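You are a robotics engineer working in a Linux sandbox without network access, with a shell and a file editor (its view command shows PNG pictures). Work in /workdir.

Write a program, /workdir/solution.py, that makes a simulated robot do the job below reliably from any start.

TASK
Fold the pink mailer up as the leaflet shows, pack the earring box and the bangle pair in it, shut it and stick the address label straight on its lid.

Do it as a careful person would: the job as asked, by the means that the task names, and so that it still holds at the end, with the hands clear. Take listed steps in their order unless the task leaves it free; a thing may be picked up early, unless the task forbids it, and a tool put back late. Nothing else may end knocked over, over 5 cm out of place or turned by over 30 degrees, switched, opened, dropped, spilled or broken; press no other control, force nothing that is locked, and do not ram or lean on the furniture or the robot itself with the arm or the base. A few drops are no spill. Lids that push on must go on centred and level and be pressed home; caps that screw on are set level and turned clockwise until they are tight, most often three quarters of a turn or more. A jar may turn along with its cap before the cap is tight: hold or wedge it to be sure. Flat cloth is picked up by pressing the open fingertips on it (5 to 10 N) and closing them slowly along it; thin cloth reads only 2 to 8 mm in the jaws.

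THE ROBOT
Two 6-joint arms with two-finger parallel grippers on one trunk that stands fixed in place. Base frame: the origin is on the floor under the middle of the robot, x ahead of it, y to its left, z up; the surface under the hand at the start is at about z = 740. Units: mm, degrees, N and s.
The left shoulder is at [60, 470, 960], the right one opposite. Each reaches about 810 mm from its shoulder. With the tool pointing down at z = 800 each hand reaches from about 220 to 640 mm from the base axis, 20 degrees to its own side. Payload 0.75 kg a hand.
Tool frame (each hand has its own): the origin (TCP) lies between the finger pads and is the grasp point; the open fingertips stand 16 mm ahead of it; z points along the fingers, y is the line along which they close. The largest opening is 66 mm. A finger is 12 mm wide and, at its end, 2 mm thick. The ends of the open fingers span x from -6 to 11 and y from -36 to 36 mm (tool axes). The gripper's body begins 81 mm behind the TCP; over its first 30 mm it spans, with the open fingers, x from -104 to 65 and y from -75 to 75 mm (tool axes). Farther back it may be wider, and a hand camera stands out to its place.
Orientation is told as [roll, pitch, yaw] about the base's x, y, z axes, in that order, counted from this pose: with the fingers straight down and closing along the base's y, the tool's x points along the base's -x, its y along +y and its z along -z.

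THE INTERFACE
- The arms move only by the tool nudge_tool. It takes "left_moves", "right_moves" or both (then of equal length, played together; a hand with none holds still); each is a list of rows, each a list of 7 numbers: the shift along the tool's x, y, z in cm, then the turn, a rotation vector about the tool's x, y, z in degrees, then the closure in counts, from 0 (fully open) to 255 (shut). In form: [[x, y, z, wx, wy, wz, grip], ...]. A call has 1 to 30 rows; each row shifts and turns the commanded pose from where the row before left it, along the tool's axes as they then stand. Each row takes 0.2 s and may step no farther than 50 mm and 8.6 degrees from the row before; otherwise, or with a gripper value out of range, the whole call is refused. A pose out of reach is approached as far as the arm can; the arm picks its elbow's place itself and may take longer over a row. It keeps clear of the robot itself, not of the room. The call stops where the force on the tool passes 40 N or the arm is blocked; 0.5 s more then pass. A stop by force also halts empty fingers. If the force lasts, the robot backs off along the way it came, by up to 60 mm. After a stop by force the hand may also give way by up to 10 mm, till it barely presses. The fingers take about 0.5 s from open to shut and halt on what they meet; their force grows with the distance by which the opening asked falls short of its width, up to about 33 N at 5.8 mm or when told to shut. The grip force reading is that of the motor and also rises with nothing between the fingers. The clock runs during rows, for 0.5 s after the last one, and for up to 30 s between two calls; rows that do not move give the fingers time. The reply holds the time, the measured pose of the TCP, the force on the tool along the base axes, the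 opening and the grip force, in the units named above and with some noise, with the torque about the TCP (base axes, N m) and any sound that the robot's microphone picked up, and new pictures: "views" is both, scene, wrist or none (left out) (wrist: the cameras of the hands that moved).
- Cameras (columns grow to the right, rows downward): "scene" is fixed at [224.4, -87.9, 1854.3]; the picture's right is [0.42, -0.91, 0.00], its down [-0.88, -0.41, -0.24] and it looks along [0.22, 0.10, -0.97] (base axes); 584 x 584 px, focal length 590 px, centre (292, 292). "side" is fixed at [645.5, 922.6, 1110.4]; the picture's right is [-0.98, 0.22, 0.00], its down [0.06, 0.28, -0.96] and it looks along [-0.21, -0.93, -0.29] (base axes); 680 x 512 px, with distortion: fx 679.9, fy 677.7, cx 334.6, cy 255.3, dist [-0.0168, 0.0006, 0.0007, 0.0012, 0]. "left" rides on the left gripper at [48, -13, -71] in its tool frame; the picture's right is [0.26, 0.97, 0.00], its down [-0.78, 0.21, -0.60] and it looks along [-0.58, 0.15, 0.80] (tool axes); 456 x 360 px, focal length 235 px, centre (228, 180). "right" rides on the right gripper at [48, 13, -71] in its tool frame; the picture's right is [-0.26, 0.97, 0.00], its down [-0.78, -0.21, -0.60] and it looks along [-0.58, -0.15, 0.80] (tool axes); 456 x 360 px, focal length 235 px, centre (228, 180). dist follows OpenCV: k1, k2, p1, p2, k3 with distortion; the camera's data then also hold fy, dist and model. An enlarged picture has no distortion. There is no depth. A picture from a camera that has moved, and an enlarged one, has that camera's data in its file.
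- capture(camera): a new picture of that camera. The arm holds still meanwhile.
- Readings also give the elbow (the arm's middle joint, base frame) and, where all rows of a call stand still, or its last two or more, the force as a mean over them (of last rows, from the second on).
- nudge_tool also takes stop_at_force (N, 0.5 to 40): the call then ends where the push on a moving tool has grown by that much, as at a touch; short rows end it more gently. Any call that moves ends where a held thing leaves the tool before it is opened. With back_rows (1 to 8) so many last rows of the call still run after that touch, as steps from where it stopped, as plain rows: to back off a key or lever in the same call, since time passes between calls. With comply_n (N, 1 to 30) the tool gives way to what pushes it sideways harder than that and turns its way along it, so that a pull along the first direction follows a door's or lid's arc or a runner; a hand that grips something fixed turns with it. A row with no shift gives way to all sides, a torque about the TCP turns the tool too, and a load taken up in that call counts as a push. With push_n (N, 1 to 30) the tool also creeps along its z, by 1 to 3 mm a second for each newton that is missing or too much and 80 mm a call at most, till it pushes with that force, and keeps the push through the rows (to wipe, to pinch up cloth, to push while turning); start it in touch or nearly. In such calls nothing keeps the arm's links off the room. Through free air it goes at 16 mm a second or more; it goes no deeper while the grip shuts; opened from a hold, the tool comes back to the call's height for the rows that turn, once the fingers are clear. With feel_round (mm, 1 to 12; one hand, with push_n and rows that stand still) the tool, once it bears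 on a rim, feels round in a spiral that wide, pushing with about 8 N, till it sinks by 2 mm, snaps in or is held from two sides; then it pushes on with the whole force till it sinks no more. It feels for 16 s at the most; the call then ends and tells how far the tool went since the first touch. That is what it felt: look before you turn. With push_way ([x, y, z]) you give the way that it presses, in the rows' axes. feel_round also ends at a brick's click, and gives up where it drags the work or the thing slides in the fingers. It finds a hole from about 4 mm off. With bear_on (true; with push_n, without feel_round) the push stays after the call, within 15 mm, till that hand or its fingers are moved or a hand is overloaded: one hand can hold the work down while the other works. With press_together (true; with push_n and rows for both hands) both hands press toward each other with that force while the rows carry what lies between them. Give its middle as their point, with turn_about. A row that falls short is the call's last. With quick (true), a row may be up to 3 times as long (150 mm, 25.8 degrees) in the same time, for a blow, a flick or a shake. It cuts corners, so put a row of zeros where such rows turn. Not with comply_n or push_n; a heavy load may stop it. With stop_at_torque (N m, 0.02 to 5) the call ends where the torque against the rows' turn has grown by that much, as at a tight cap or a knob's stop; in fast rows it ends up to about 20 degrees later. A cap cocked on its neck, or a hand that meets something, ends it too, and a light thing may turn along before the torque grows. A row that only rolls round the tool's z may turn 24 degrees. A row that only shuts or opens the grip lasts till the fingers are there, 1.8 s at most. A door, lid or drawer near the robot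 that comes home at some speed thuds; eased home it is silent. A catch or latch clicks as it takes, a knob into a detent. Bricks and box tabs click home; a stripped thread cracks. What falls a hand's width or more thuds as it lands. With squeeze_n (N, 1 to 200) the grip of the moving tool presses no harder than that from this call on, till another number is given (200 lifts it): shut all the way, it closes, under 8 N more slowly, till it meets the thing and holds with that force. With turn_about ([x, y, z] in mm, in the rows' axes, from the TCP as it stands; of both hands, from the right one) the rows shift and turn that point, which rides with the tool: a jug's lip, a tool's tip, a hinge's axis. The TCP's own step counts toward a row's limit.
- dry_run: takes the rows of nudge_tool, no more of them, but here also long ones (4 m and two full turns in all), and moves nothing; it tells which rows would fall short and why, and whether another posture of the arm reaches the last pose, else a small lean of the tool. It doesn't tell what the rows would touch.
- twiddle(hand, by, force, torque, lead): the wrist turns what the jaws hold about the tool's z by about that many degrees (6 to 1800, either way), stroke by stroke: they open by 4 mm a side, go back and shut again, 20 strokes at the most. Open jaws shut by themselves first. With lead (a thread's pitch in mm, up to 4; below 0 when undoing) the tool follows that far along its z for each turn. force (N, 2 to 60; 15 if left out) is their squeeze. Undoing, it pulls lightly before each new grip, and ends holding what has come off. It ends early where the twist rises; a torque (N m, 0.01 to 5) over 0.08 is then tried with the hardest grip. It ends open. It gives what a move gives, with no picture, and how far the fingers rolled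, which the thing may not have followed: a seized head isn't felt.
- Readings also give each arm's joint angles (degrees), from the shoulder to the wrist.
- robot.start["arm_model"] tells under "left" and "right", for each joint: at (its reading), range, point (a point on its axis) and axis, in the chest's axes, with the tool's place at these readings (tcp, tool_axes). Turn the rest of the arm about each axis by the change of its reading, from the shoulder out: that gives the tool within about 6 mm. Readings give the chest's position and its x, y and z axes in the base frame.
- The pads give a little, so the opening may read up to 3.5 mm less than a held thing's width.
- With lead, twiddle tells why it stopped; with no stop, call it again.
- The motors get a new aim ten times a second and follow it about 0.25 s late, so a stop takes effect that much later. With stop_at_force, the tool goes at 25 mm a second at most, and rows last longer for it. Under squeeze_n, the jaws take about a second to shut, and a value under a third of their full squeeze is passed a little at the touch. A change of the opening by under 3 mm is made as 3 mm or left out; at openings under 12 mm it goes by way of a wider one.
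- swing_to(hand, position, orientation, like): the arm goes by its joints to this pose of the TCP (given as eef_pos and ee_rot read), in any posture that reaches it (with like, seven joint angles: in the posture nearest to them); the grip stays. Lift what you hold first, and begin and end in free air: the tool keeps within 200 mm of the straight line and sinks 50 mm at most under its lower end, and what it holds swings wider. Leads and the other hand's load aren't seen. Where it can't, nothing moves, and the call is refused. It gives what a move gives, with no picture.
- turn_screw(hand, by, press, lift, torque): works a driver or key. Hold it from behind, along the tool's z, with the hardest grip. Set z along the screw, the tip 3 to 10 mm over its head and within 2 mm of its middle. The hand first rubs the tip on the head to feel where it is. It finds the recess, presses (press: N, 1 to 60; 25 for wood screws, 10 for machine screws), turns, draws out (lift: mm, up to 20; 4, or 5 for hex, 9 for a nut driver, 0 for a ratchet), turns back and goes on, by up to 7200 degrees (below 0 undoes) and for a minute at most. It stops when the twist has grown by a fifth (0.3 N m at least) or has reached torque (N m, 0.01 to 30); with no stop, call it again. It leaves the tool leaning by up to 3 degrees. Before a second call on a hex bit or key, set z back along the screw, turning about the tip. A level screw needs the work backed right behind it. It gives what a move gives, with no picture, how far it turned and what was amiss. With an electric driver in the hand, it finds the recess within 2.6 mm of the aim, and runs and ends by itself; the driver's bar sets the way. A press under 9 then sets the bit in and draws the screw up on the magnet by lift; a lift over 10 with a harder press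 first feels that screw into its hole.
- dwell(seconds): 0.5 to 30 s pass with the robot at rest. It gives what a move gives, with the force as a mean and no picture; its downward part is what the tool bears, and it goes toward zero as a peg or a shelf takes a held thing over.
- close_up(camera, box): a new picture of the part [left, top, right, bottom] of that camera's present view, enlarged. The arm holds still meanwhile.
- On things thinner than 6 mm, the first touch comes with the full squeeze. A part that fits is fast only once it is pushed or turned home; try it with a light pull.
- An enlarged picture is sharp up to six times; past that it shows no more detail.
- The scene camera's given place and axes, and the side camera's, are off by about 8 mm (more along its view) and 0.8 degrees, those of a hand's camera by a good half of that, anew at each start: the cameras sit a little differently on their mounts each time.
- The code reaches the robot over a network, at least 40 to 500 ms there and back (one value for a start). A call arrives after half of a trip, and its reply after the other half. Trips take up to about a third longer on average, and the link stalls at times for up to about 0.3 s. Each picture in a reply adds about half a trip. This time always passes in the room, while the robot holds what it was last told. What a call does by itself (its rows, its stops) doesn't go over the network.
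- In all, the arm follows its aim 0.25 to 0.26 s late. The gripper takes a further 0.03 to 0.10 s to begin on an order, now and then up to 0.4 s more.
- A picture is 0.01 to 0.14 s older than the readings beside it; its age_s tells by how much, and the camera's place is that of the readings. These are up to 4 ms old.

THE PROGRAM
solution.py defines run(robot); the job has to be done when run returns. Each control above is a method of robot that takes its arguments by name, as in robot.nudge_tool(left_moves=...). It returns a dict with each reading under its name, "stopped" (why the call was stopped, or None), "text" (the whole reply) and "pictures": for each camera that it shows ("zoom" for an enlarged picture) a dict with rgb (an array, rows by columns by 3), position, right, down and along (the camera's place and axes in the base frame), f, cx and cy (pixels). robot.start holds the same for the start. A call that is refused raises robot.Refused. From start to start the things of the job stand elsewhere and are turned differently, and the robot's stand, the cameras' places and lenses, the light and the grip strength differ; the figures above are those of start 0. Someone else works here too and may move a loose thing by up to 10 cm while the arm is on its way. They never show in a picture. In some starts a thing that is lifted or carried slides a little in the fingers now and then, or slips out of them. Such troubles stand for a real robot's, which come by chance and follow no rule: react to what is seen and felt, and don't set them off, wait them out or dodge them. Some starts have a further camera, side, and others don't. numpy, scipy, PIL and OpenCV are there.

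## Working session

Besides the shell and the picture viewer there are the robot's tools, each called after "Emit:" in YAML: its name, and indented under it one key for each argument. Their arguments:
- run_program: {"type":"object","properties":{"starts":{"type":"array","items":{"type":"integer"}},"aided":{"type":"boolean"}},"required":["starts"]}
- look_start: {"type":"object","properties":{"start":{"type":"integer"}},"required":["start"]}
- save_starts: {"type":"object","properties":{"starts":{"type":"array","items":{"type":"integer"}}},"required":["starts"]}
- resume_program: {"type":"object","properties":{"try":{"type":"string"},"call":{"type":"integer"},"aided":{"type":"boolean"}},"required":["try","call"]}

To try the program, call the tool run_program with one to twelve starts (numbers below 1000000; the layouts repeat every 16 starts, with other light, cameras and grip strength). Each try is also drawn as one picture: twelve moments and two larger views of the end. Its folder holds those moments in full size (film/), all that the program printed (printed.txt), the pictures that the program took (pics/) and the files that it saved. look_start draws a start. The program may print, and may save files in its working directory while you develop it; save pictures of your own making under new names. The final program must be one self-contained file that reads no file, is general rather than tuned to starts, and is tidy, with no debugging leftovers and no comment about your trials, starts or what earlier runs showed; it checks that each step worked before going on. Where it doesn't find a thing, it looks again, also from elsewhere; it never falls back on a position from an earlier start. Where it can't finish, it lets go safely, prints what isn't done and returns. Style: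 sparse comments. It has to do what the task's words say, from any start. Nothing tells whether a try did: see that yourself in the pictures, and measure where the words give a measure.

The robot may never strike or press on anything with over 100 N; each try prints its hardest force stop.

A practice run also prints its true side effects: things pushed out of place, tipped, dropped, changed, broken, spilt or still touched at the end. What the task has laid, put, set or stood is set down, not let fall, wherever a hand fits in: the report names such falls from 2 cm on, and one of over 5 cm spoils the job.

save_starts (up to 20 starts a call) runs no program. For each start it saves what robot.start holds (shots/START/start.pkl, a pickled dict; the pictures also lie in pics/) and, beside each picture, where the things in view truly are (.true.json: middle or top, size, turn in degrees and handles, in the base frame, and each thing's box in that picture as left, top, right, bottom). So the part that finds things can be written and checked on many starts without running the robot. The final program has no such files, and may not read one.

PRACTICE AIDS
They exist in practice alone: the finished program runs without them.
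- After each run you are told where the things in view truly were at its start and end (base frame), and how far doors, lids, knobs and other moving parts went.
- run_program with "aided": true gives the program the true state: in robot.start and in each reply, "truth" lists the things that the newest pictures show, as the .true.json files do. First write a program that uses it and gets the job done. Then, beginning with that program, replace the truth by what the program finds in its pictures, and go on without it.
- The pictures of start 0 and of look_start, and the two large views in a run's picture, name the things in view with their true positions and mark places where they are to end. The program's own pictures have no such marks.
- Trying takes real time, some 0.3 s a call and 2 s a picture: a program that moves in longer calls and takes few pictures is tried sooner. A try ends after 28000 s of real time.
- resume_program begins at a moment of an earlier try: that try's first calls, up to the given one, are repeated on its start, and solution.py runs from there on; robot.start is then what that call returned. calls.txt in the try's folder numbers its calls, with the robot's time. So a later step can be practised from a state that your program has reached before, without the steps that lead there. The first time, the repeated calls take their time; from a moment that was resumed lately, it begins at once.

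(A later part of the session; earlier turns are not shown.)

```bash
cd /workdir && cat src/d_hand.py
```

```text
# ---------------------------------------------------------------- the hands at the mailer

LID = 99.7


def ray(degrees):
    """The way that rises by this angle from the mailer's middle toward a hand's own side."""
    return np.array([cosd(degrees), 0, sind(degrees)])


def upright(degrees):
    """The way that rises by this angle from the mailer's back, over the top and to its front."""
    return np.array([0, cosd(degrees), sind(degrees)])


def slope(down, back=0):
    """The way of fingers that point in from their own side."""
    return np.array([-cosd(down) * cosd(back), cosd(down) * sind(back), -sind(down)])


def behind(pose, by):
    return shifted(pose, -by * pose.R[:, 2])


class Hand:
    """An arm at work on the mailer. Places are told in the mailer's axes, with x toward the arm's own side."""

    def __init__(self, job, arm):
        self.job, self.rig, self.arm = job, job.rig, arm
        self.s = -arm.side
        self.way_back = []

    def way(self, vector):
        return self.job.mailer.R @ (np.array([self.s, 1, 1]) * vector)

    def pose(self, point, z, x, gap=0.0):
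        return Pose(self.job.mailer.at([0, 0, 0]) + self.way(point), axes(self.way(z), self.way(x)), gap)

    def outer_pad(self, point, down, x, gap):
        return self.pose(point + gap / 2 * ray(down + 90), slope(down), x, gap)

    def inner_pad(self, point, down, x, gap):
        return self.pose(point - gap / 2 * ray(down + 90), slope(down), x, gap)

    def off(self, pose, by):
        return shifted(pose, self.way(by))

    def pressing(self, pose, force):
        return self.arm.pressing(pose, self.way(force))

    def move(self, way, step=5.0, **options):
        self.rig.move({self.arm: way}, step=step, **options)

    def aside(self, q):
        """These joint angles with the wrist moved high beside the mailer."""
        return np.r_[self.arm.wrist_to([320, self.job.mailer.y - 420 * self.s, TABLE + 390]), q[3:]]

    def prepare(self, poses):
        """Turn the wrist, clear of the mailer, so that the hand can pass through these poses; gives the first's joints."""
        arm = self.arm
        q = arm.entry(poses)
        flips = q[4] * arm.q_goal[4] < 0
        if flips or abs(q - arm.q_goal)[3:].max() > 75:
            if norm((arm.q_goal - self.aside(q))[:3]) > 15:
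                self.rig.travel({arm: (self.aside(arm.q_goal), arm.goal.gap)})
            if flips:
                self.rig.swing(arm, self.aside(q))
            else:
                self.rig.travel({arm: (self.aside(q), poses[0].gap)})
        return q

    def approach(self, *poses):
        self.rig.travel({self.arm: (self.prepare(poses), poses[0].gap)})

    def withdraw(self, back=50):
        if back:
            self.move(behind(self.arm.goal, back), 16)
        self.rig.travel({self.arm: (self.aside(self.arm.q_goal), self.arm.goal.gap)})

    def pinch(self, pose):
        """Shut the fingers; tells whether there is card between them."""
        self.move(pose._replace(gap=0), rest=2)
        return 0.8 < self.arm.width < 4.5

    def hold_flap(self):
        """Hold the blank down by its flat side flap."""
        down = self.pose([182, 0, 3], slope(88), -X)
        self.approach(shifted(down, 90 * Z))
        self.move(shifted(down, 6 * Z), 12)
        self.move([down, self.pressing(down, -11 * Z)], 3)

    def front_grip(self, gap):
        return self.pose([35, -51.5, 46], slope(57), -X, gap)

    def hold_front(self):
        """Hold the box by its front wall."""
        self.approach(shifted(self.front_grip(44), 70 * Z))
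        self.move(self.front_grip(44), 12)
        self.rig.settle(self.arm)
        if not self.pinch(self.front_grip(0)):
            self.let_go()
            raise Trouble("the front wall was missed")
        self.move(self.pressing(self.front_grip(0), -10 * Z))

    def slide(self, y):
        """Draw the box, held by its front wall, along the table to this y."""
        if abs(y - self.job.mailer.y) > 10:
            self.move(self.front_grip(0))
            self.job.mailer = self.job.mailer.moved([0, y - self.job.mailer.y, 0])
            self.move(self.front_grip(0), 10)
            self.move(self.pressing(self.front_grip(0), -10 * Z))

    def hold_side(self):
        """Hold the box down by the outer edge of its side wall, out of the lid's way."""
        down = self.pose([83, -16, 66.5], slope(60), -X, 48)
        self.approach(self.off(down, [25, 0, 45]))
        self.move(shifted(down, 5 * Z), 12)
        self.rig.settle(self.arm)
        self.move([down, self.pressing(down, -14 * Z)], 3)

    def let_go(self):
        here = self.arm.here._replace(gap=self.arm.goal.gap)
        loose = here._replace(gap=max(here.gap, 24))
        self.move([here, loose, self.off(loose, [20, 0, 60])], 10)
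        self.withdraw(0)

    def clear(self):
        """From wherever it stands: put back what the hand carries, open it and take it aside."""
        arm = self.arm
        self.rig.swing(arm, arm.q)
        way_back, self.way_back = self.way_back, []
        if way_back:
            self.move([shifted(arm.goal, max(way_back[0].p[2] - arm.goal.p[2], 0) * Z)._replace(gap=0), *way_back], 8)
        if arm.goal.p[2] < TABLE + 240 and norm((arm.q_goal - self.aside(arm.q_goal))[:3]) > 3:
            loose = arm.goal._replace(gap=min(arm.width + 18, OPEN))
            self.move(loose, 5, rest=2, squeeze_n=200)
            self.move([behind(loose, 45), shifted(behind(loose, 45), 55 * Z)], 8)
        self.withdraw(0)

    def pry(self, crease, length, x, top, then=(), let_go=True):
        """Catch a flat panel's edge with one fingertip and lift it to this angle."""
        def tip(out, up):
            return self.outer_pad(np.add(crease, [out, 0, up]), 75, x, OPEN)

        def lifting(angle, push, lift):
            pose = tip(length * cosd(angle), length * sind(angle) + 0.3)
            return self.pressing(pose, lift * ray(angle + 90) - push * ray(angle))

        self.approach(tip(length + 12, 0.75 * length), tip(length, 0), *then)
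        self.move(tip(length + 5, 6), 12)
        self.rig.settle(self.arm)
        self.move([tip(length + 5, 0), self.pressing(tip(length + 5, 0.3), -6 * Z), lifting(0, 9, -6)]
                  + [lifting(angle, 6, min(angle / 6, 2.5)) for angle in range(12, top + 1, 12)], 3)
        self.job.peek("pried", (self.arm.name,))
        if let_go:
            self.move([tip(length * cosd(top) + 14, length * sind(top) - 2), tip(length + 12, 0.75 * length)], 9)
            self.job.peek("released", (self.arm.name,))

    def ear_grip(self, end, angle, gap=0.0, out=14):
        """The grip on a wall's ear with the wall at this angle; end is 1 for the back, -1 for the front."""
        up = np.array([0, end * cosd(angle), sind(angle)])
        hand = ray(46 - 16 * sind(angle) ** 2 if end > 0 else 47)
        point = [80, 51.5 * end, CARD / 2] + 32 * up + out * unit(hand - up * (hand @ up))
        return self.pose(point, -hand, -end * up, gap)

    def scoop_ear(self, end):
        """Lift the ear of a flat wall and slip a finger under it."""
        def tip(x, z, gap=30):
            return self.outer_pad(np.array([x, 83.5 * end, z]), 46, -Y, gap)

        roll = [self.ear_grip(end, angle) for angle in range(0, 170, 33)]
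        self.pry([80, 78 * end, 0], 46.9, -Y, 48, roll if end < 0 else ())
        self.move(tip(150, 55), 12)
        self.approach(tip(150, 55), *roll)
        self.move([tip(140, 24), tip(130, 4)], 10)
        self.rig.settle(self.arm)
        self.move([tip(113, 3), tip(108, 10, 26), self.ear_grip(end, 0, 12, 32), self.ear_grip(end, 0, 8, 15)])

    def raise_wall(self, name):
        """Fold a wall far over by its ear, so that it springs back to upright."""
        end, start = 1 if name == "back" else -1, self.job.mailer.folds[name]
        if start < 30:
            start = 0
            self.scoop_ear(end)
        else:
            self.approach(behind(self.ear_grip(end, start, 34), 70),
                          *[self.ear_grip(end, angle) for angle in np.linspace(start, 166, 4)])
            self.move(self.ear_grip(end, start, 34), 10)
        if self.pinch(self.ear_grip(end, start)):
            def folding(angle):
                push = np.clip((angle - 100) / 10, 0, 5) * np.array([0, -end * sind(angle), cosd(angle)])
                return self.pressing(self.ear_grip(end, angle), push)

            for angle in np.linspace(start, 166, 13)[1:].reshape(3, -1):
                self.move([folding(a) for a in angle], 10)
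            self.rig.call("dwell", seconds=15)
            self.move([self.ear_grip(end, a) for a in np.linspace(166, 95, 6)[1:]], 14)
        self.move(self.arm.goal._replace(gap=18))
        self.withdraw(90)

    def fold_ear(self, end):
        """Push an ear round till it lies nearly on its wall, so that it springs back to square."""
        def pushing(angle, clear=0):
            table = BACK_EAR if end > 0 else FRONT_EAR
            down, back, z = (np.interp(angle, table[0], row) for row in table[1:])
            along = np.array([cosd(angle), -end * sind(angle), 0])
            face = np.array([sind(angle), end * cosd(angle), 0])
            tool = abs(face @ axes(slope(down, back), Y))
            clear += CARD / 2 + 5 * tool[0] + 2.4 * tool[1]
            hinge = [80, end * (51.5 + z * cosd(wall)), z]
            return self.pose(hinge + np.interp(angle, (45, 100), (31, 35)) * along + clear * face, slope(down, back), Y)

        wall = self.job.mailer.folds["back"] if end > 0 else 90
        angles = np.linspace(5, 160, 10)
        self.approach(behind(pushing(-12, 22), 55), *map(pushing, angles))
        self.move(pushing(-12, 22), 14)
        self.move([self.pressing(pushing(angle), -2.5 * np.array([sind(angle), end * cosd(angle), 0])) for angle in angles], 7)
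        self.rig.call("dwell", seconds=4)
        self.job.peek("ear over", ("scene",))
        self.move([pushing(angle) for angle in np.linspace(158, 80, 5)[1:]], 12)
        self.move(behind(self.arm.goal, 55), 12)

    def nudge_back_wall(self):
        """Push the back wall upright by the lid's wing."""
        def tip(x, y, z=125):
            return self.pose([x, y, z], slope(55), Y)

        self.approach(tip(175, 0, 150), tip(165, 115), tip(110, 48))
        self.move([tip(165, 115), tip(110, 115)], 16)
        self.move(tip(110, 48), 8)
        self.move([tip(110, 100), tip(175, 100)], 16)

    def lift_side(self):
        """Break a side flap's three creases; tells whether it was gripped."""
        def behind_flap(fold):
            return self.outer_pad(on_flap(0, fold / 6, fold * 5 / 6, 60) - 22 * ray(70), 70, Y, 30)

        def by_end(rise, gap=CARD):
            down = 70 + rise / 7.5
            return self.outer_pad(on_flap(rise, (down - rise) / 6, (down - rise) * 5 / 6, 26), down, Y, gap)._replace(gap=gap - CARD)

        def by_top(rise, down, gap=CARD):
            return self.outer_pad(on_flap(rise, down - rise, 0, -4.5), down, Y, gap)._replace(gap=gap - CARD)

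        ahead = [behind_flap(50), by_end(11), by_top(70, 78), by_top(6, 102)]
        self.pry([150, -22, 0], 62, Y, 60, ahead)
        self.pry([150, -22, 0], 62, Y, 36, ahead, let_go=False)
        self.move([behind_flap(50), behind_flap(70)], 7)
        held = self.pinch(by_end(11))
        self.job.peek("side pinched", (self.arm.name,))
        if held:
            self.move([by_end(rise) for rise in (20, 30, 40, 50, 60, 68, 75)], 7)
            self.job.peek("raised", (self.arm.name,))
            self.move([by_end(75, 26), by_top(75, 80, 26)], 6)
            self.job.peek("slid", (self.arm.name,))
            held = self.pinch(by_top(75, 80))
            self.job.peek("deep", (self.arm.name,))
        if held:
            self.move([by_top(60, 86), by_top(45, 92), by_top(25, 98), by_top(6, 102)], 6, rest=10)
            self.job.peek("top over", (self.arm.name, "side"))
            self.move([by_top(20, 96), by_top(38, 90)], 8)
            self.job.peek("back", (self.arm.name,))
        loose = self.arm.goal._replace(gap=24)
        self.move([loose, behind(loose, 75)], 9)
        self.job.peek("free", (self.arm.name, "side"))
        return held

    def roll_side(self):
        """Draw a loosened side flap over the ears and squeeze its tab home; tells whether it clicked."""
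        def drawing(rise, top, inner, out, down, gap):
            return self.inner_pad(on_flap(rise, top, inner, out), down, spin(slope(down), (90 - down) / 2) @ Y, gap)

        def squeezing(z, gap):
            return self.pose([85.5 - max(gap, 11) / 2, -19, z], -Z, Y, gap)

        start = self.off(drawing(30, 50, 18, 20, 58, 40), [22, 0, 0])
        self.approach(self.off(start, [10, 0, 75]), start, squeezing(12, 0))
        self.move(start, 14)
        self.move([drawing(30, 50, 18, 20, 58, 40), drawing(50, 54, 22, 18, 58, 44), drawing(70, 60, 25, 16, 58, 52),
                   drawing(85, 70, 28, 16, 58, 58)], 7)
        self.job.peek("drawn", (self.arm.name,))
        self.move([self.pressing(drawing(90, 85, 30, 18, 60, 46), 3 * ray(240)),
                   self.pressing(drawing(90, 95, 30, 22, 66, 34), 4 * ray(260))], 5)
        self.job.peek("ironed", (self.arm.name,))
        self.move([drawing(90, 90, 45, 38, 75, 39), drawing(90, 90, 56, 38, 82, 32), squeezing(26, 32), squeezing(9, 34)], 6)
        self.job.peek("low", (self.arm.name,))
        self.rig.heard = ""
        for gap, force in ((9.2, 2), (8.4, 2), (10, 2), (0, 16), (9.2, 2), (8.8, 2), (0, 20), (9.6, 2)):
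            self.move(squeezing(13, gap), 3, rest=5)
            self.move(self.pressing(squeezing(5, gap), -force * Z), 1.5 + force / 10, rest=3)
            self.job.peek("squeezed", (self.arm.name,))
            if "click" in self.rig.heard:
                break
            self.move([squeezing(9, gap), squeezing(9, 14), squeezing(20, 14)], 4)
        self.move([squeezing(13, 11)._replace(gap=26), squeezing(95, 11)._replace(gap=26)], 12)
        self.withdraw(0)
        return "click" in self.rig.heard

    def fold_wing(self):
        """Push the lid's wing round and press it nearly flat on the lid, so that it springs back to square."""
        hinge, rise = self.job.mailer.lid_hinge()
        inside = upright(rise + 90)

        def pushing(angle, clear=0, out=42):
            along, face = X * cosd(angle) + inside * sind(angle), X * sind(angle) - inside * cosd(angle)
            tip = 72.4 * X + hinge + 58 * upright(rise) + out * along + (CARD / 2 + 2.4 * max(cosd(angle), 0) + clear) * face
            gap = np.clip((tip - hinge) @ inside + 2 + (160 - angle) / 2.5, 8, OPEN) if angle > 90 else OPEN
            return self.pose(tip - gap / 2 * inside, slope(25), -X, gap)

        way = [pushing(angle) for angle in (5, 25, 45, 65, 85, 105, 125, 145)] + [pushing(168, out=34)]
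        self.approach(behind(pushing(0, 20), 50), *way)
        self.move(pushing(0, 20), 14)
        self.move(way[:5], 7)
        self.job.peek("wing 85", ("side",))
        self.move(way[5:], 6, rest=5)
        self.job.peek("wing flat", ("side",))
        self.move(way[-2:3:-1], 12)
        self.withdraw()

    def crease_tuck(self):
        """Fold the tuck flap over once by its side edge."""
        hinge, rise = self.job.mailer.lid_hinge()

        def grip(angle, gap=0):
            along = upright(rise + angle)
            return self.pose(57 * X + hinge + LID * upright(rise) + 30 * along, -X, -along, gap)

        start = self.job.mailer.folds["tuck"]
        way = [grip(angle) for angle in np.linspace(start, 120, 9)]
        self.approach(behind(grip(start, 40), 40), *way)
        self.move(grip(start, 40), 10)
        self.rig.settle(self.arm)
        if self.pinch(grip(start)):
            self.move(way, 12)
            self.job.peek("tuck over", ("side",))
            self.move(way[-2:3:-1], 14)
        self.move(self.arm.goal._replace(gap=24))
        self.withdraw()

    def tuck_in(self):
        """With one finger on the lid and one on the tuck flap, lead the flap in behind the front wall; press the lid home."""
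        hinge, start = self.job.mailer.lid_hinge()

        def jaws(front, gap, lean):
            return self.pose(front + gap / 2 * upright(lean), -cosd(68) * X - sind(68) * upright(lean + 90), -X, gap)

        def straddling(rise, fold, slack=0, clear=0, drive=0):
            corner, top = hinge + LID * upright(rise), upright(rise - 90)
            tip = corner + 30 * upright(rise + fold) + (CARD / 2 + clear) * upright(rise + fold - 90)
            lean = np.clip((rise - 90) / 4, 0, 15)
            gap = (CARD / 2 + slack - (tip - corner) @ top) / (upright(lean) @ top)
            return self.pressing(jaws(tip, gap, lean), -np.clip((fold - 55) / 15, 0, 3) * upright(rise) - drive * top)

        def on_lid(rise, force):
            back = hinge + 68 * upright(rise) + CARD / 2 * upright(rise - 90)
            return self.pressing(jaws(back - OPEN * upright(15), OPEN, 15), force * upright(rise + 90))

        first = straddling(start, 50, 10, 6)
        closing = [straddling(rise, 118, drive=2.5) for rise in np.linspace(start, 160, 9)[1:]]
        self.approach(shifted(first, 50 * Z), closing[-1], on_lid(180, 0))
        self.move(first, 12)
        self.move([straddling(start, fold, slack) for fold, slack in ((65, 9), (80, 7), (95, 4), (108, 1))], 5)
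        self.job.peek("tuck bent", ("side",))
        self.move(closing[:3], 6)
        self.job.peek("tuck 3", ("side",))
        self.move(closing[3:6], 6)
        self.job.peek("tuck near", ("side",))
        self.move(closing[6:], 4)
        self.job.peek("tuck in", ("side",))
        self.move(on_lid(161, 3), 4)
        self.job.peek("let go", ("side",))
        self.move([on_lid(170, 5), on_lid(180, 12)], 4)
        self.job.peek("pressed", ("side",))
        self.rig.call("dwell", seconds=12)
        self.move([on_lid(180, 0), shifted(on_lid(180, 0), 70 * Z)], 8)
        self.job.peek("off", ("side",))
        self.withdraw(0)


# For an ear's angle: how steeply the fingers point down, how far to the back, and at what height they push.
BACK_EAR = [(10, 30, 55, 75, 125), (38, 38, 38, 41, 44), (0, 4, 23, 26, 24), (13, 13, 15, 14, 14)]
FRONT_EAR = [(-12, 40, 90, 125, 158), (65, 52, 45, 42, 40), (0, 0, -5, -12, -15), (32, 22, 16, 14, 14)]


def on_flap(rise, top, inner, out):
    """A point on the outside of a side flap's last panel, with its three creases folded by these angles."""
    return ([83.3, -22, CARD / 2] + 62.9 * ray(rise) + 7 * ray(rise + top) + out * ray(rise + top + inner)
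            + CARD / 2 * ray(rise + top + inner - 90))
```

```bash
cd /workdir && cat src/e_job.py src/z_main.py
```

```text
# ---------------------------------------------------------------- the job

PLATE = 178.0
GOODS = EARRING_BOX, BANGLES
LEANING = axes([0, sind(16), -cosd(16)], Y)

Grip = namedtuple("Grip", "point gap width turns x")
GRIPS = {EARRING_BOX.name: Grip(point=[0, 2, 5], gap=OPEN, width=49, turns=90, x=17),
         BANGLES.name: Grip(point=[28.3, 2, 8], gap=28, width=4, turns=15, x=-29.5)}


def holding(shape, place, gap):
    """The grip on one of the goods: the jaws along the place's x, and leaning away from an open lid behind it."""
    return Pose(place.at(GRIPS[shape.name].point), place.R @ LEANING, gap)


def pinching(label, gap):
    """The grip from the right on the label's near corner."""
    return Pose(label.at(PINCH), label.R @ axes(slope(14, 11), -Y), gap)


def sighting(arm, blank):
    """Joint angles, with the hand turned in many ways, at which its camera sees the blank."""
    near = unit((arm.shoulder - blank.p) * [1, 1, 0])
    for roll, pitch, yaw, height in [(0, 0, 0, 160), (30, 0, 60, 130), (0, 0, 60, 150), (0, -25, 0, 140),
                                     (0, 0, -60, 150), (30, 0, -30, 130), (40, 0, 0, 110)]:
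        R = Rotation.from_euler("xyz", [-arm.side * roll, pitch, -arm.side * yaw], degrees=True).as_matrix() @ DOWN
        gaze = R @ arm.mount[0][:, 2]
        for by in (0, 50, 100, 150):
            with suppress(Trouble):
                yield arm.joints(Pose(blank.at([0, 25, height]) - 0.45 * height * (gaze / -gaze[2] + Z) + by * near, R, OPEN))
                break


class Job:
    def __init__(self, rig):
        self.rig = rig
        self.left, self.right = self.hands = [Hand(self, arm) for arm in rig.arms]
        self.mailer = Mailer(350, 0, -90)
        self.places = {}
        self.board = self.feeder = None

    def steps(self):
        left, right = self.hands
        return [("find the things", self.survey),
                ("fold the back wall up", self.raise_wall, "back", 305),
                ("fold the front wall up", self.raise_wall, "front", 360),
                ("lock the left side wall", self.fold_side, left, right),
                ("lock the right side wall", self.fold_side, right, left),
                ("pack the earring box", self.pack, EARRING_BOX),
                ("pack the bangle pair", self.pack, BANGLES),
                ("fold the lid's right wing", self.fold_right_wing),
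                ("shut the lid", self.shut),
                ("lay the label on the lid", self.lay_label),
                ("press the label down", self.press_label)]

    def clear(self):
        for hand in self.hands:
            for _ in range(3):
                with suppress(Trouble):
                    hand.clear()
                    break

    def attempt(self, step, *arguments):
        """Do a step; after trouble, clear the hands and begin it again."""
        for tries_left in (2, 1, 0):
            try:
                return step(*arguments)
            except Trouble:
                note('TROUBLE', traceback.format_exc()[-700:])
                self.clear()
                if not tries_left:
                    raise

    # ---- looking

    def views(self, hand):
        """Pictures of the table on a hand's side, from ever other places."""
        for x, y in ((280, 510), (230, 280), (430, 400)):
            hand.approach(Pose(np.array([x, y * hand.arm.side, 1020.0]), DOWN, OPEN))
            yield self.rig.overview()
            yield self.rig.look(hand.arm)

    def find(self, shape):
        hand, z = (self.right, FEEDER) if shape is LABEL else (self.left, BOARD)
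        for camera in self.views(hand):
            place = find_shape(camera, shape, z)
            if place:
                self.places[shape.name] = place
                return place
        raise Trouble(f"the {shape.name} is not to be seen")

    def close_look(self, shape, place, reach):
        """A shape's place near the given one, by the enlarged scene picture; or None."""
        seen, share = locate_shape(self.rig.overview(place.at(rectangle(70, -70, 70))), shape, place, reach)
        note('close', shape.name, place.own(seen.p), f'{seen.yaw - place.yaw:.1f} s={share:.2f}'); truth_note(self, NCALL[0] - 1)
        return seen if share > 0.55 else None

    def look(self, spans=None, reach=12.0):
        """Find the mailer again, and how far these creases stand folded."""
        def zoom(mailer):
            lid = 290 if mailer.folds["back"] < 45 else 100
            return self.rig.overview(mailer.at([(side * x, y, z) for side in (1, -1) for x, y, z in
                                                ((230, -130, 0), (230, 100, 0), (230, 60, 230), (100, lid, 0))]))

        mailer, share = locate_mailer(zoom(self.mailer), self.mailer, spans, reach)
        if share < 0.45:
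            found = find_mailer(self.rig.overview(), self.mailer)
            if found and (norm(found.p - mailer.p) > 6 or abs(wrap(found.yaw - mailer.yaw)) > 4):
                mailer, share = max((mailer, share), locate_mailer(zoom(found), found, spans), key=lambda fit: fit[1])
        self.seen(mailer, spans, share)
        if share < 0.18:
            raise Trouble("the mailer is not to be seen")
        self.mailer = mailer
        return mailer.folds

    def survey(self):
        """Find the blank, calibrate the arms and cameras on it, and find what stands beside it."""
        rig = self.rig
        parked = {arm: arm.joints(Pose(np.array([280.0, 510 * arm.side, 1020]), DOWN, OPEN), UNTWISTED) for arm in rig.arms}
        for arm, q in parked.items():
            rig.swing(arm, q)
        scene = rig.overview()
        blank = find_mailer(scene, self.mailer) or next(filter(None, (
            find_mailer(camera, self.mailer) for hand in self.hands for camera in self.views(hand))), None)
        if not blank:
            raise Trouble("the flat mailer is not to be seen")
        sights = []
        for arm in rig.arms:
            for q in sighting(arm, blank):
                rig.travel({arm: (q, OPEN)})
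                camera, count = locate_hand_camera(rig.look(arm), blank)
                note('sight', count)
                if count > 60:
                    sights.append((arm, arm.q, camera))
            rig.travel({arm: (parked[arm], OPEN)})
        scene = rig.overview()
        later = find_mailer(scene, blank)
        if not later or norm(later.p - blank.p) > 8 or min(sum(seer is arm for seer, *_ in sights) for arm in rig.arms) < 3:
            raise Trouble("the hands' cameras did not see the blank lie still")
        self.mailer = calibrate(rig.arms, blank, sights)
        rig.scene = locate_camera(scene, self.mailer, (16, 12, 8, 5, 3, 2))[0]
        close = locate_camera(rig.overview(self.mailer.at(rectangle(230, -130, 290))), self.mailer, (4, 3, 2))[0]
        rig.scene = rig.scene._replace(R=close.R, p=close.p)
        box, bangles = (self.find(shape).p for shape in GOODS)
        board = Place(*(box + bangles)[:2] / 2, atand(*(box - bangles)[1::-1]))
        self.board = board.at(rim(rectangle(100, -60, 60))[0])
        self.feeder = self.find(LABEL).at(rim(rectangle(60, -5, 110))[0])
        note('survey', [a.offset for a in rig.arms], [(k, v.p, round(v.yaw)) for k, v in self.places.items()]); self.look()

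    # ---- folding

    def lane(self, x, wish, left, right):
        """The y nearest to the wish where the mailer, at x, has this much room on either side for a hand."""
        def room(points, wide, band):
            return np.where(abs(points[:, 0] - x) < band, wide, 140 if self.mailer.folds["back"] < 45 else 0)

        goods = np.array([self.places[shape.name].p for shape in GOODS if not self.packed(shape)]).reshape(-1, 3)
        low = (self.feeder[:, 1] + room(self.feeder, right, right / 3)).max()
        high = np.r_[self.board[:, 1] - room(self.board, left, 65), goods[:, 1] - room(goods, left + 70, 160)].min()
        return np.clip(wish, low, high) if low < high else (low + high) / 2

    def drag(self, x, y):
        """Slide the blank square to the robot, to this place, under two fingertips."""
        for _ in range(5):
            old = self.mailer
            by = np.array([x - old.x, y - old.y, wrap(-90 - old.yaw)])
            if abs(by[0]) < 8 and abs(by[1]) < 8 and abs(by[2]) < 3:
                return
            by *= min(1, 40 / max(abs(by[2]), 1))
            out, back = (75, np.clip(370 - (old.x + x) / 2, -20, 90)) if old.folds["back"] < 45 else (160, 0)

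            def tips(share, z, force=0):
                place = old.moved(1.1 * share * by)
                poses = {self.rig.left: Pose(place.at([-out, back, z]), axes([0, -cosd(58), -sind(58)], -X), 0),
                         self.rig.right: Pose(place.at([out, back, z]), axes([0, cosd(85), -sind(85)], Y), 0)}
                return {arm: arm.pressing(pose, -force * Z) if force else pose for arm, pose in poses.items()}

            self.rig.travel({hand.arm: (hand.prepare([tips(0, 70)[hand.arm]]), 0) for hand in self.hands})
            self.rig.move(tips(0, 8), step=12)
            self.rig.move(tips(0, 3, 4), step=3)
            way = [tips(share, 3, 4) for share in (0.25, 0.5, 0.75, 1)]
            self.rig.move({arm: [poses[arm] for poses in way] for arm in self.rig.arms}, step=8)
            self.mailer = old.moved(by)
            self.rig.move({arm: shifted(arm.here, 50 * Z)._replace(gap=0) for arm in self.rig.arms}, step=14)
            self.rig.travel({hand.arm: (hand.aside(hand.arm.q_goal), 0) for hand in self.hands})
            self.look(reach=30)
        raise Trouble("the blank does not slide into place")

    def fold(self, crease, move, least, expected, spans):
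        """Repeat a move till the crease is seen to stay folded by at least this angle."""
        for _ in range(3):
            if self.mailer.folds[crease] < least:
                before = self.mailer
                move()
                self.mailer = self.mailer.folded({crease: expected})
                self.look(spans)
                if norm(self.mailer.p - before.p) > 25:
                    raise Trouble("the mailer has shifted")
        if self.mailer.folds[crease] < least:
            raise Trouble("a crease does not stay folded")

    def raise_wall(self, name, x):
        spans = {name: (0, 125)}
        if self.look(spans)[name] < 30:
            self.drag(x, self.lane(x, -20, 242, 234))
        self.right.hold_flap()
        self.fold(name, lambda: self.left.raise_wall(name), 84, 88, spans)
        self.right.withdraw(110)

    def fold_ears(self, hand):
        ears = {1: ("back ear", hand.s), -1: ("front ear", hand.s)}
        for _ in range(8):
            folds = self.look({"back": (60, 100)} | dict.fromkeys(ears.values(), (-30, 130)))
            end = next((end for end, ear in ears.items() if folds[ear] < 74), None)
            if folds["back"] < 82:
                hand.nudge_back_wall()
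                self.mailer = self.mailer.folded({"back": 87})
            elif end:
                hand.fold_ear(end)
                self.mailer = self.mailer.folded({ears[end]: 90})
            else:
                return
            hand.withdraw(0)
        raise Trouble("the ears do not stay folded in")

    def fold_side(self, hand, holder):
        def flap(outer, top, inner):
            return {("outer", hand.s): outer, ("top", hand.s): top, ("inner", hand.s): inner}

        loosened = self.mailer.folds["outer", hand.s] > 0
        self.look(flap((20, 95), (45, 90), (0, 100)) if loosened else {})
        holder.hold_front()
        if not loosened:
            holder.slide(self.lane(360, -20, 242, 234) if hand is self.left else self.lane(360, 20, 110, 318))
            self.fold_ears(hand)
            self.mark("ears" + hand.arm.name[0])
            if not hand.lift_side():
                raise Trouble("the side flap was missed")
            self.mailer = self.mailer.folded(flap(30, 50, 20))
        if self.mailer.y * hand.s > 95:
            hand.withdraw(0)
            holder.slide(80 * hand.s)
            self.look()
        self.mark("lifted" + hand.arm.name[0])
        self.mailer = self.mailer.folded(flap(55, 55, 50))
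        if not hand.roll_side():
            raise Trouble("the side wall's tab does not click home")
        self.mailer = self.mailer.folded(flap(90, 80, 100) | dict.fromkeys(
            ["back", "front", ("back ear", hand.s), ("front ear", hand.s)], 89.5))
        holder.let_go()

    # ---- packing

    def packed(self, shape):
        return self.mailer.folds["front"] > 45 and (abs(self.mailer.own(self.places[shape.name].p)[:2]) < [55, 32]).all()

    def best_grip(self, shape):
        """The thing's place, turned to that of its like sides by which the left hand takes it most easily."""
        arm, place, grip = self.left.arm, self.places[shape.name], GRIPS[shape.name]
        last = arm.joints(holding(shape, self.mailer, 0), UNTWISTED)
        others = [self.places[other.name].p for other in GOODS if other is not shape]

        def cost(turned):
            pose = holding(shape, turned, 0)
            try:
                joints = [arm.joints(behind(pose, back), UNTWISTED) for back in (0, 65)]
            except Trouble:
                return np.inf
            room = cdist([pose.p + side * grip.gap / 2 * pose.R[:, 1] for side in (1, -1)], others).min()
            plate = (pose.p - 116 * pose.R[:, 0] - 97 * pose.R[:, 2])[0] - PLATE
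            return (abs(joints[0] - last)[5] + 20 * max(12 - min(map(arm.slack, joints)), 0)
                    + 10 * max(55 - room, 0) + 10 * max(30 - plate, 0))

        return min((Place(place.x, place.y, place.yaw + more, place.z) for more in range(0, 360, grip.turns)), key=cost)

    def take(self, shape):
        """Close in on one of the goods and grip it if it is seen to lie where it was; tells whether it is held."""
        hand, arm, grip = self.left, self.left.arm, GRIPS[shape.name]
        expected = self.best_grip(shape)
        if norm(self.mailer.own(arm.goal.p)[:2]) < 150:
            hand.withdraw(110)
        hand.approach(behind(holding(shape, expected, OPEN), 65), holding(shape, self.mailer, 0))
        place = find_shape(self.rig.look(arm), shape, BOARD - 5, 10)
        note('seen', shape.name, place and (place.p - expected.p, round(wrap(place.yaw - expected.yaw, 90)), round(place.z)), TRUTH.get(shape.name, {}).get('centre'))
        self.places[shape.name] = place or self.find(shape)
        if not place or norm((place.p - expected.p)[:2]) > 14:
            return False
        pose = holding(shape, self.best_grip(shape), grip.gap)
        hand.move(behind(pose, 28), 10)
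        self.rig.settle(arm)
        hand.move(pose)
        if arm.miss[2] < 5:
            hand.move(pose._replace(gap=0), rest=7, squeeze_n=20)
            self.peek("gripped", ("left",))
            if abs(arm.width - grip.width) < 3.5:
                return True
        hand.move([pose, behind(pose, 65)], 10, squeeze_n=200)
        return False

    def put(self, shape):
        """Carry what the left hand holds into the mailer, set it down and look where it lies."""
        hand, arm, grip = self.left, self.left.arm, GRIPS[shape.name]
        down = holding(shape, Place(*self.mailer.at([grip.x, 6, 0])[:2], self.mailer.yaw, TABLE + CARD), 0)
        high = shifted(down, self.mailer.R @ [0, -8, 88])
        lifted = arm.goal._replace(p=np.r_[arm.goal.p[:2], high.p[2]])
        out = max(self.mailer.own(lifted.p)[0] + 270, 0) * self.mailer.R[:, 0]
        route = [arm.goal, lifted, shifted(lifted, -out), shifted(high, -270 * self.mailer.R[:, 0]), high]
        hand.way_back = route[-2::-1]
        hand.move(route[1:], 12)
        if arm.width > grip.width - 2.5:
            hand.move(shifted(down, 10 * Z), 8)
            self.rig.settle(arm)
            hand.move(shifted(down, -1.5 * Z), 3)
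            self.peek("down", ("left",))
            if arm.miss[2] > 12:
                raise Trouble(f"the {shape.name} does not go down into the mailer")
            loose = shifted(down, self.mailer.R @ [-4 * (shape is BANGLES), 0, 0])._replace(gap=grip.width + 9)
            hand.move(loose, 3, rest=2, squeeze_n=200)
            hand.move([shifted(loose, 30 * Z), shifted(loose, 65 * Z)], 8)
        hand.way_back = []
        hand.move(high._replace(gap=OPEN), 8, squeeze_n=200)
        self.look_in(shape)

    def look_in(self, shape):
        """With the left hand over the mailer, see where one of the goods lies."""
        place = find_shape(self.rig.look(self.left.arm), shape, TABLE + CARD)
        note('lies', shape.name, place and (self.mailer.own(place.p), round(wrap(place.yaw - self.mailer.yaw, 90))), self.mailer.own(TRUTH.get(shape.name, {}).get('centre', [0, 0, 0]))); truth_note(self, NCALL[0] - 1)
        if place:
            self.places[shape.name] = place
        else:
            self.left.withdraw(110)
            self.find(shape)

    def push_aside(self, shape):
        """Push the earring box to the mailer's right end."""
        def tips(x, z, gap=0):
            return Pose(self.mailer.at([max(x - 33, -46), np.clip(y, -8, 10), z]), self.mailer.R @ LEANING, gap)

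        x, y, _ = self.mailer.own(self.places[shape.name].p)
        self.left.approach(tips(x - 9, 95))
        self.left.move(tips(x - 9, 9), 10)
        self.left.move(tips(38, 9), 3)
        self.left.move([tips(30, 9), tips(30, 70), tips(45, 95, OPEN)], 10)
        self.look_in(shape)

    def pack(self, shape):
        self.look({"lid": (-20, 40)})
        for _ in range(6):
            if not self.packed(shape):
                if self.take(shape):
                    self.put(shape)
            elif shape is EARRING_BOX and self.mailer.own(self.places[shape.name].p)[0] < 32:
                self.push_aside(shape)
            else:
                return self.left.withdraw(110 if self.left.arm.goal.p[2] < TABLE + 110 else 0)
        raise Trouble(f"the {shape.name} is not in the mailer")

    # ---- shutting and labelling

    def fold_right_wing(self):
        spans = {"lid": (-20, 60), ("wing", 1): (-10, 130)}
        self.look(spans)
        y = self.lane(360, max(self.mailer.y, 10), 100, 350)
        if y > self.mailer.y + 15:
            self.left.hold_front()
            self.left.slide(y)
            self.left.let_go()
            self.look(spans)
        self.left.hold_side()
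        self.fold(("wing", 1), self.right.fold_wing, 85, 92, spans)
        self.left.let_go()

    def shut(self):
        spans = {"lid": (-20, 100), "tuck": (-10, 110)}
        self.look(spans)
        self.right.hold_side()
        if self.mailer.folds["lid"] < 60:
            self.fold("tuck", self.left.crease_tuck, 35, 58, spans)
            self.mark("tuck")
            self.fold(("wing", -1), self.left.fold_wing, 85, 92, spans | {("wing", -1): (-10, 130)})
            self.mark("wing")
        self.fold("lid", self.left.tuck_in, 76, 90, spans)
        self.mailer = self.mailer.folded({"lid": 91, "tuck": 89})
        self.right.let_go()

    def on_lid(self, z):
        """The label's place on the lid, at this height over the table."""
        return Place(*self.mailer.at([22, 0, 0])[:2], self.mailer.yaw, TABLE + z)

    def dab(self, x, y, gap, down=85):
        """The left hand's poses for pressing on this point of the label's place."""
        tips = self.left.pose(self.mailer.own(self.on_lid(64).at([x, y, 1])) * [-1, 1, 1], slope(down), Y, gap)
        return [shifted(tips, 8 * Z), tips, self.left.pressing(tips, -7 * Z)]

    def take_label(self):
        """Pinch the label where it overhangs its feeder, and draw it off."""
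        hand, place = self.right, self.find(LABEL)
        hand.approach(shifted(behind(pinching(place, 26), 45), 65 * Z), pinching(place, 0), pinching(self.on_lid(80), 0))
        hand.move(behind(pinching(place, 26), 40), 10)
        place = self.close_look(LABEL, place, 10)
        if not place:
            raise Trouble("the label is not where it was")
        hand.move(behind(pinching(place, 26), 20))
        self.rig.settle(hand.arm)
        hand.move(pinching(place, 26))
        self.rig.settle(hand.arm)
        hand.move(pinching(place, 0), 3, rest=3)
        self.peek("pinched", (place,))
        hand.way_back = [shifted(pinching(place, 0), 70 * Z), pinching(place, 0)]
        hand.move(shifted(pinching(place, 0), place.R @ [0, -12, 3]), 2)
        hand.move(shifted(pinching(place, 0), place.R @ [0, -30, 30]), 3)
        return place

    def lay_label(self):
        """Hold the label straight over the lid, tack its far end down and slip the fingers off it."""
        hand, arm = self.right, self.right.arm
        self.look()
        feeder = self.take_label()
        hand.move([shifted(arm.goal, 45 * Z), pinching(self.on_lid(150), 0)], 12)
        if self.close_look(LABEL, feeder, 10):
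            hand.way_back = []
            raise Trouble("the label stays on its feeder")
        self.look()
        aim = goal = self.on_lid(98)
        for _ in range(4):
            hand.move(pinching(aim, 0), 8)
            self.rig.settle(arm)
            seen = self.close_look(HELD_LABEL, goal, 10) or self.close_look(HELD_LABEL, goal, 20)
            if not seen or norm(seen.p - goal.p) < 2.5 and abs(seen.yaw - goal.yaw) < 1:
                break
            aim = Place(*(aim.p + goal.p - seen.p)[:2], aim.yaw + goal.yaw - seen.yaw, aim.z)
        low = shifted(pinching(aim, 0), -14 * Z)
        above, *touch = self.dab(-4, 24, 0, 72)
        self.left.approach(shifted(above, 70 * Z))
        self.rig.move({arm: low, self.left.arm: shifted(above, 10 * Z)}, step=10)
        low = shifted(low, self.mailer.R @ [0, 2, -3])
        self.rig.move({arm: low, self.left.arm: touch}, step=3, rest=3)
        hand.way_back = []
        self.peek("tacked", ("right",))
        loose = shifted(low._replace(gap=14), 6 * Z)
        hand.move(loose, 3, rest=2)
        hand.move(behind(loose, 25), 2)
        hand.withdraw(30)
        self.left.withdraw(60)

    def press_label(self):
        for gap in (34, 0):
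            self.look()
            dabs = [self.dab(0, y, gap) for y in (14, 0, -14, -28, 28)]
            self.left.approach(shifted(dabs[0][0], 50 * Z))
            for above, *touch in dabs:
                self.left.move([above, *touch, touch[-1], touch[-1], above], 5)
            self.left.withdraw(60)
        self.look()
        seen = self.close_look(LABEL, self.on_lid(64), 12)
        self.peek("end", (self.on_lid(64),))
        if not seen or abs(seen.yaw - self.mailer.yaw) > 5:
            raise Trouble("the label is not seen to lie straight on the lid")


def run(robot):
    job = Job(Rig(robot))
    steps = job.steps()
    for k, (_, *step) in enumerate(steps):
        try:
            job.attempt(*step)
        except Trouble as trouble:
            print(f"Stopped, because {trouble}. Not done: {'; '.join(name for name, *_ in steps[k:])}.")
            return
    print("The mailer is folded, packed, shut and labelled.")
```

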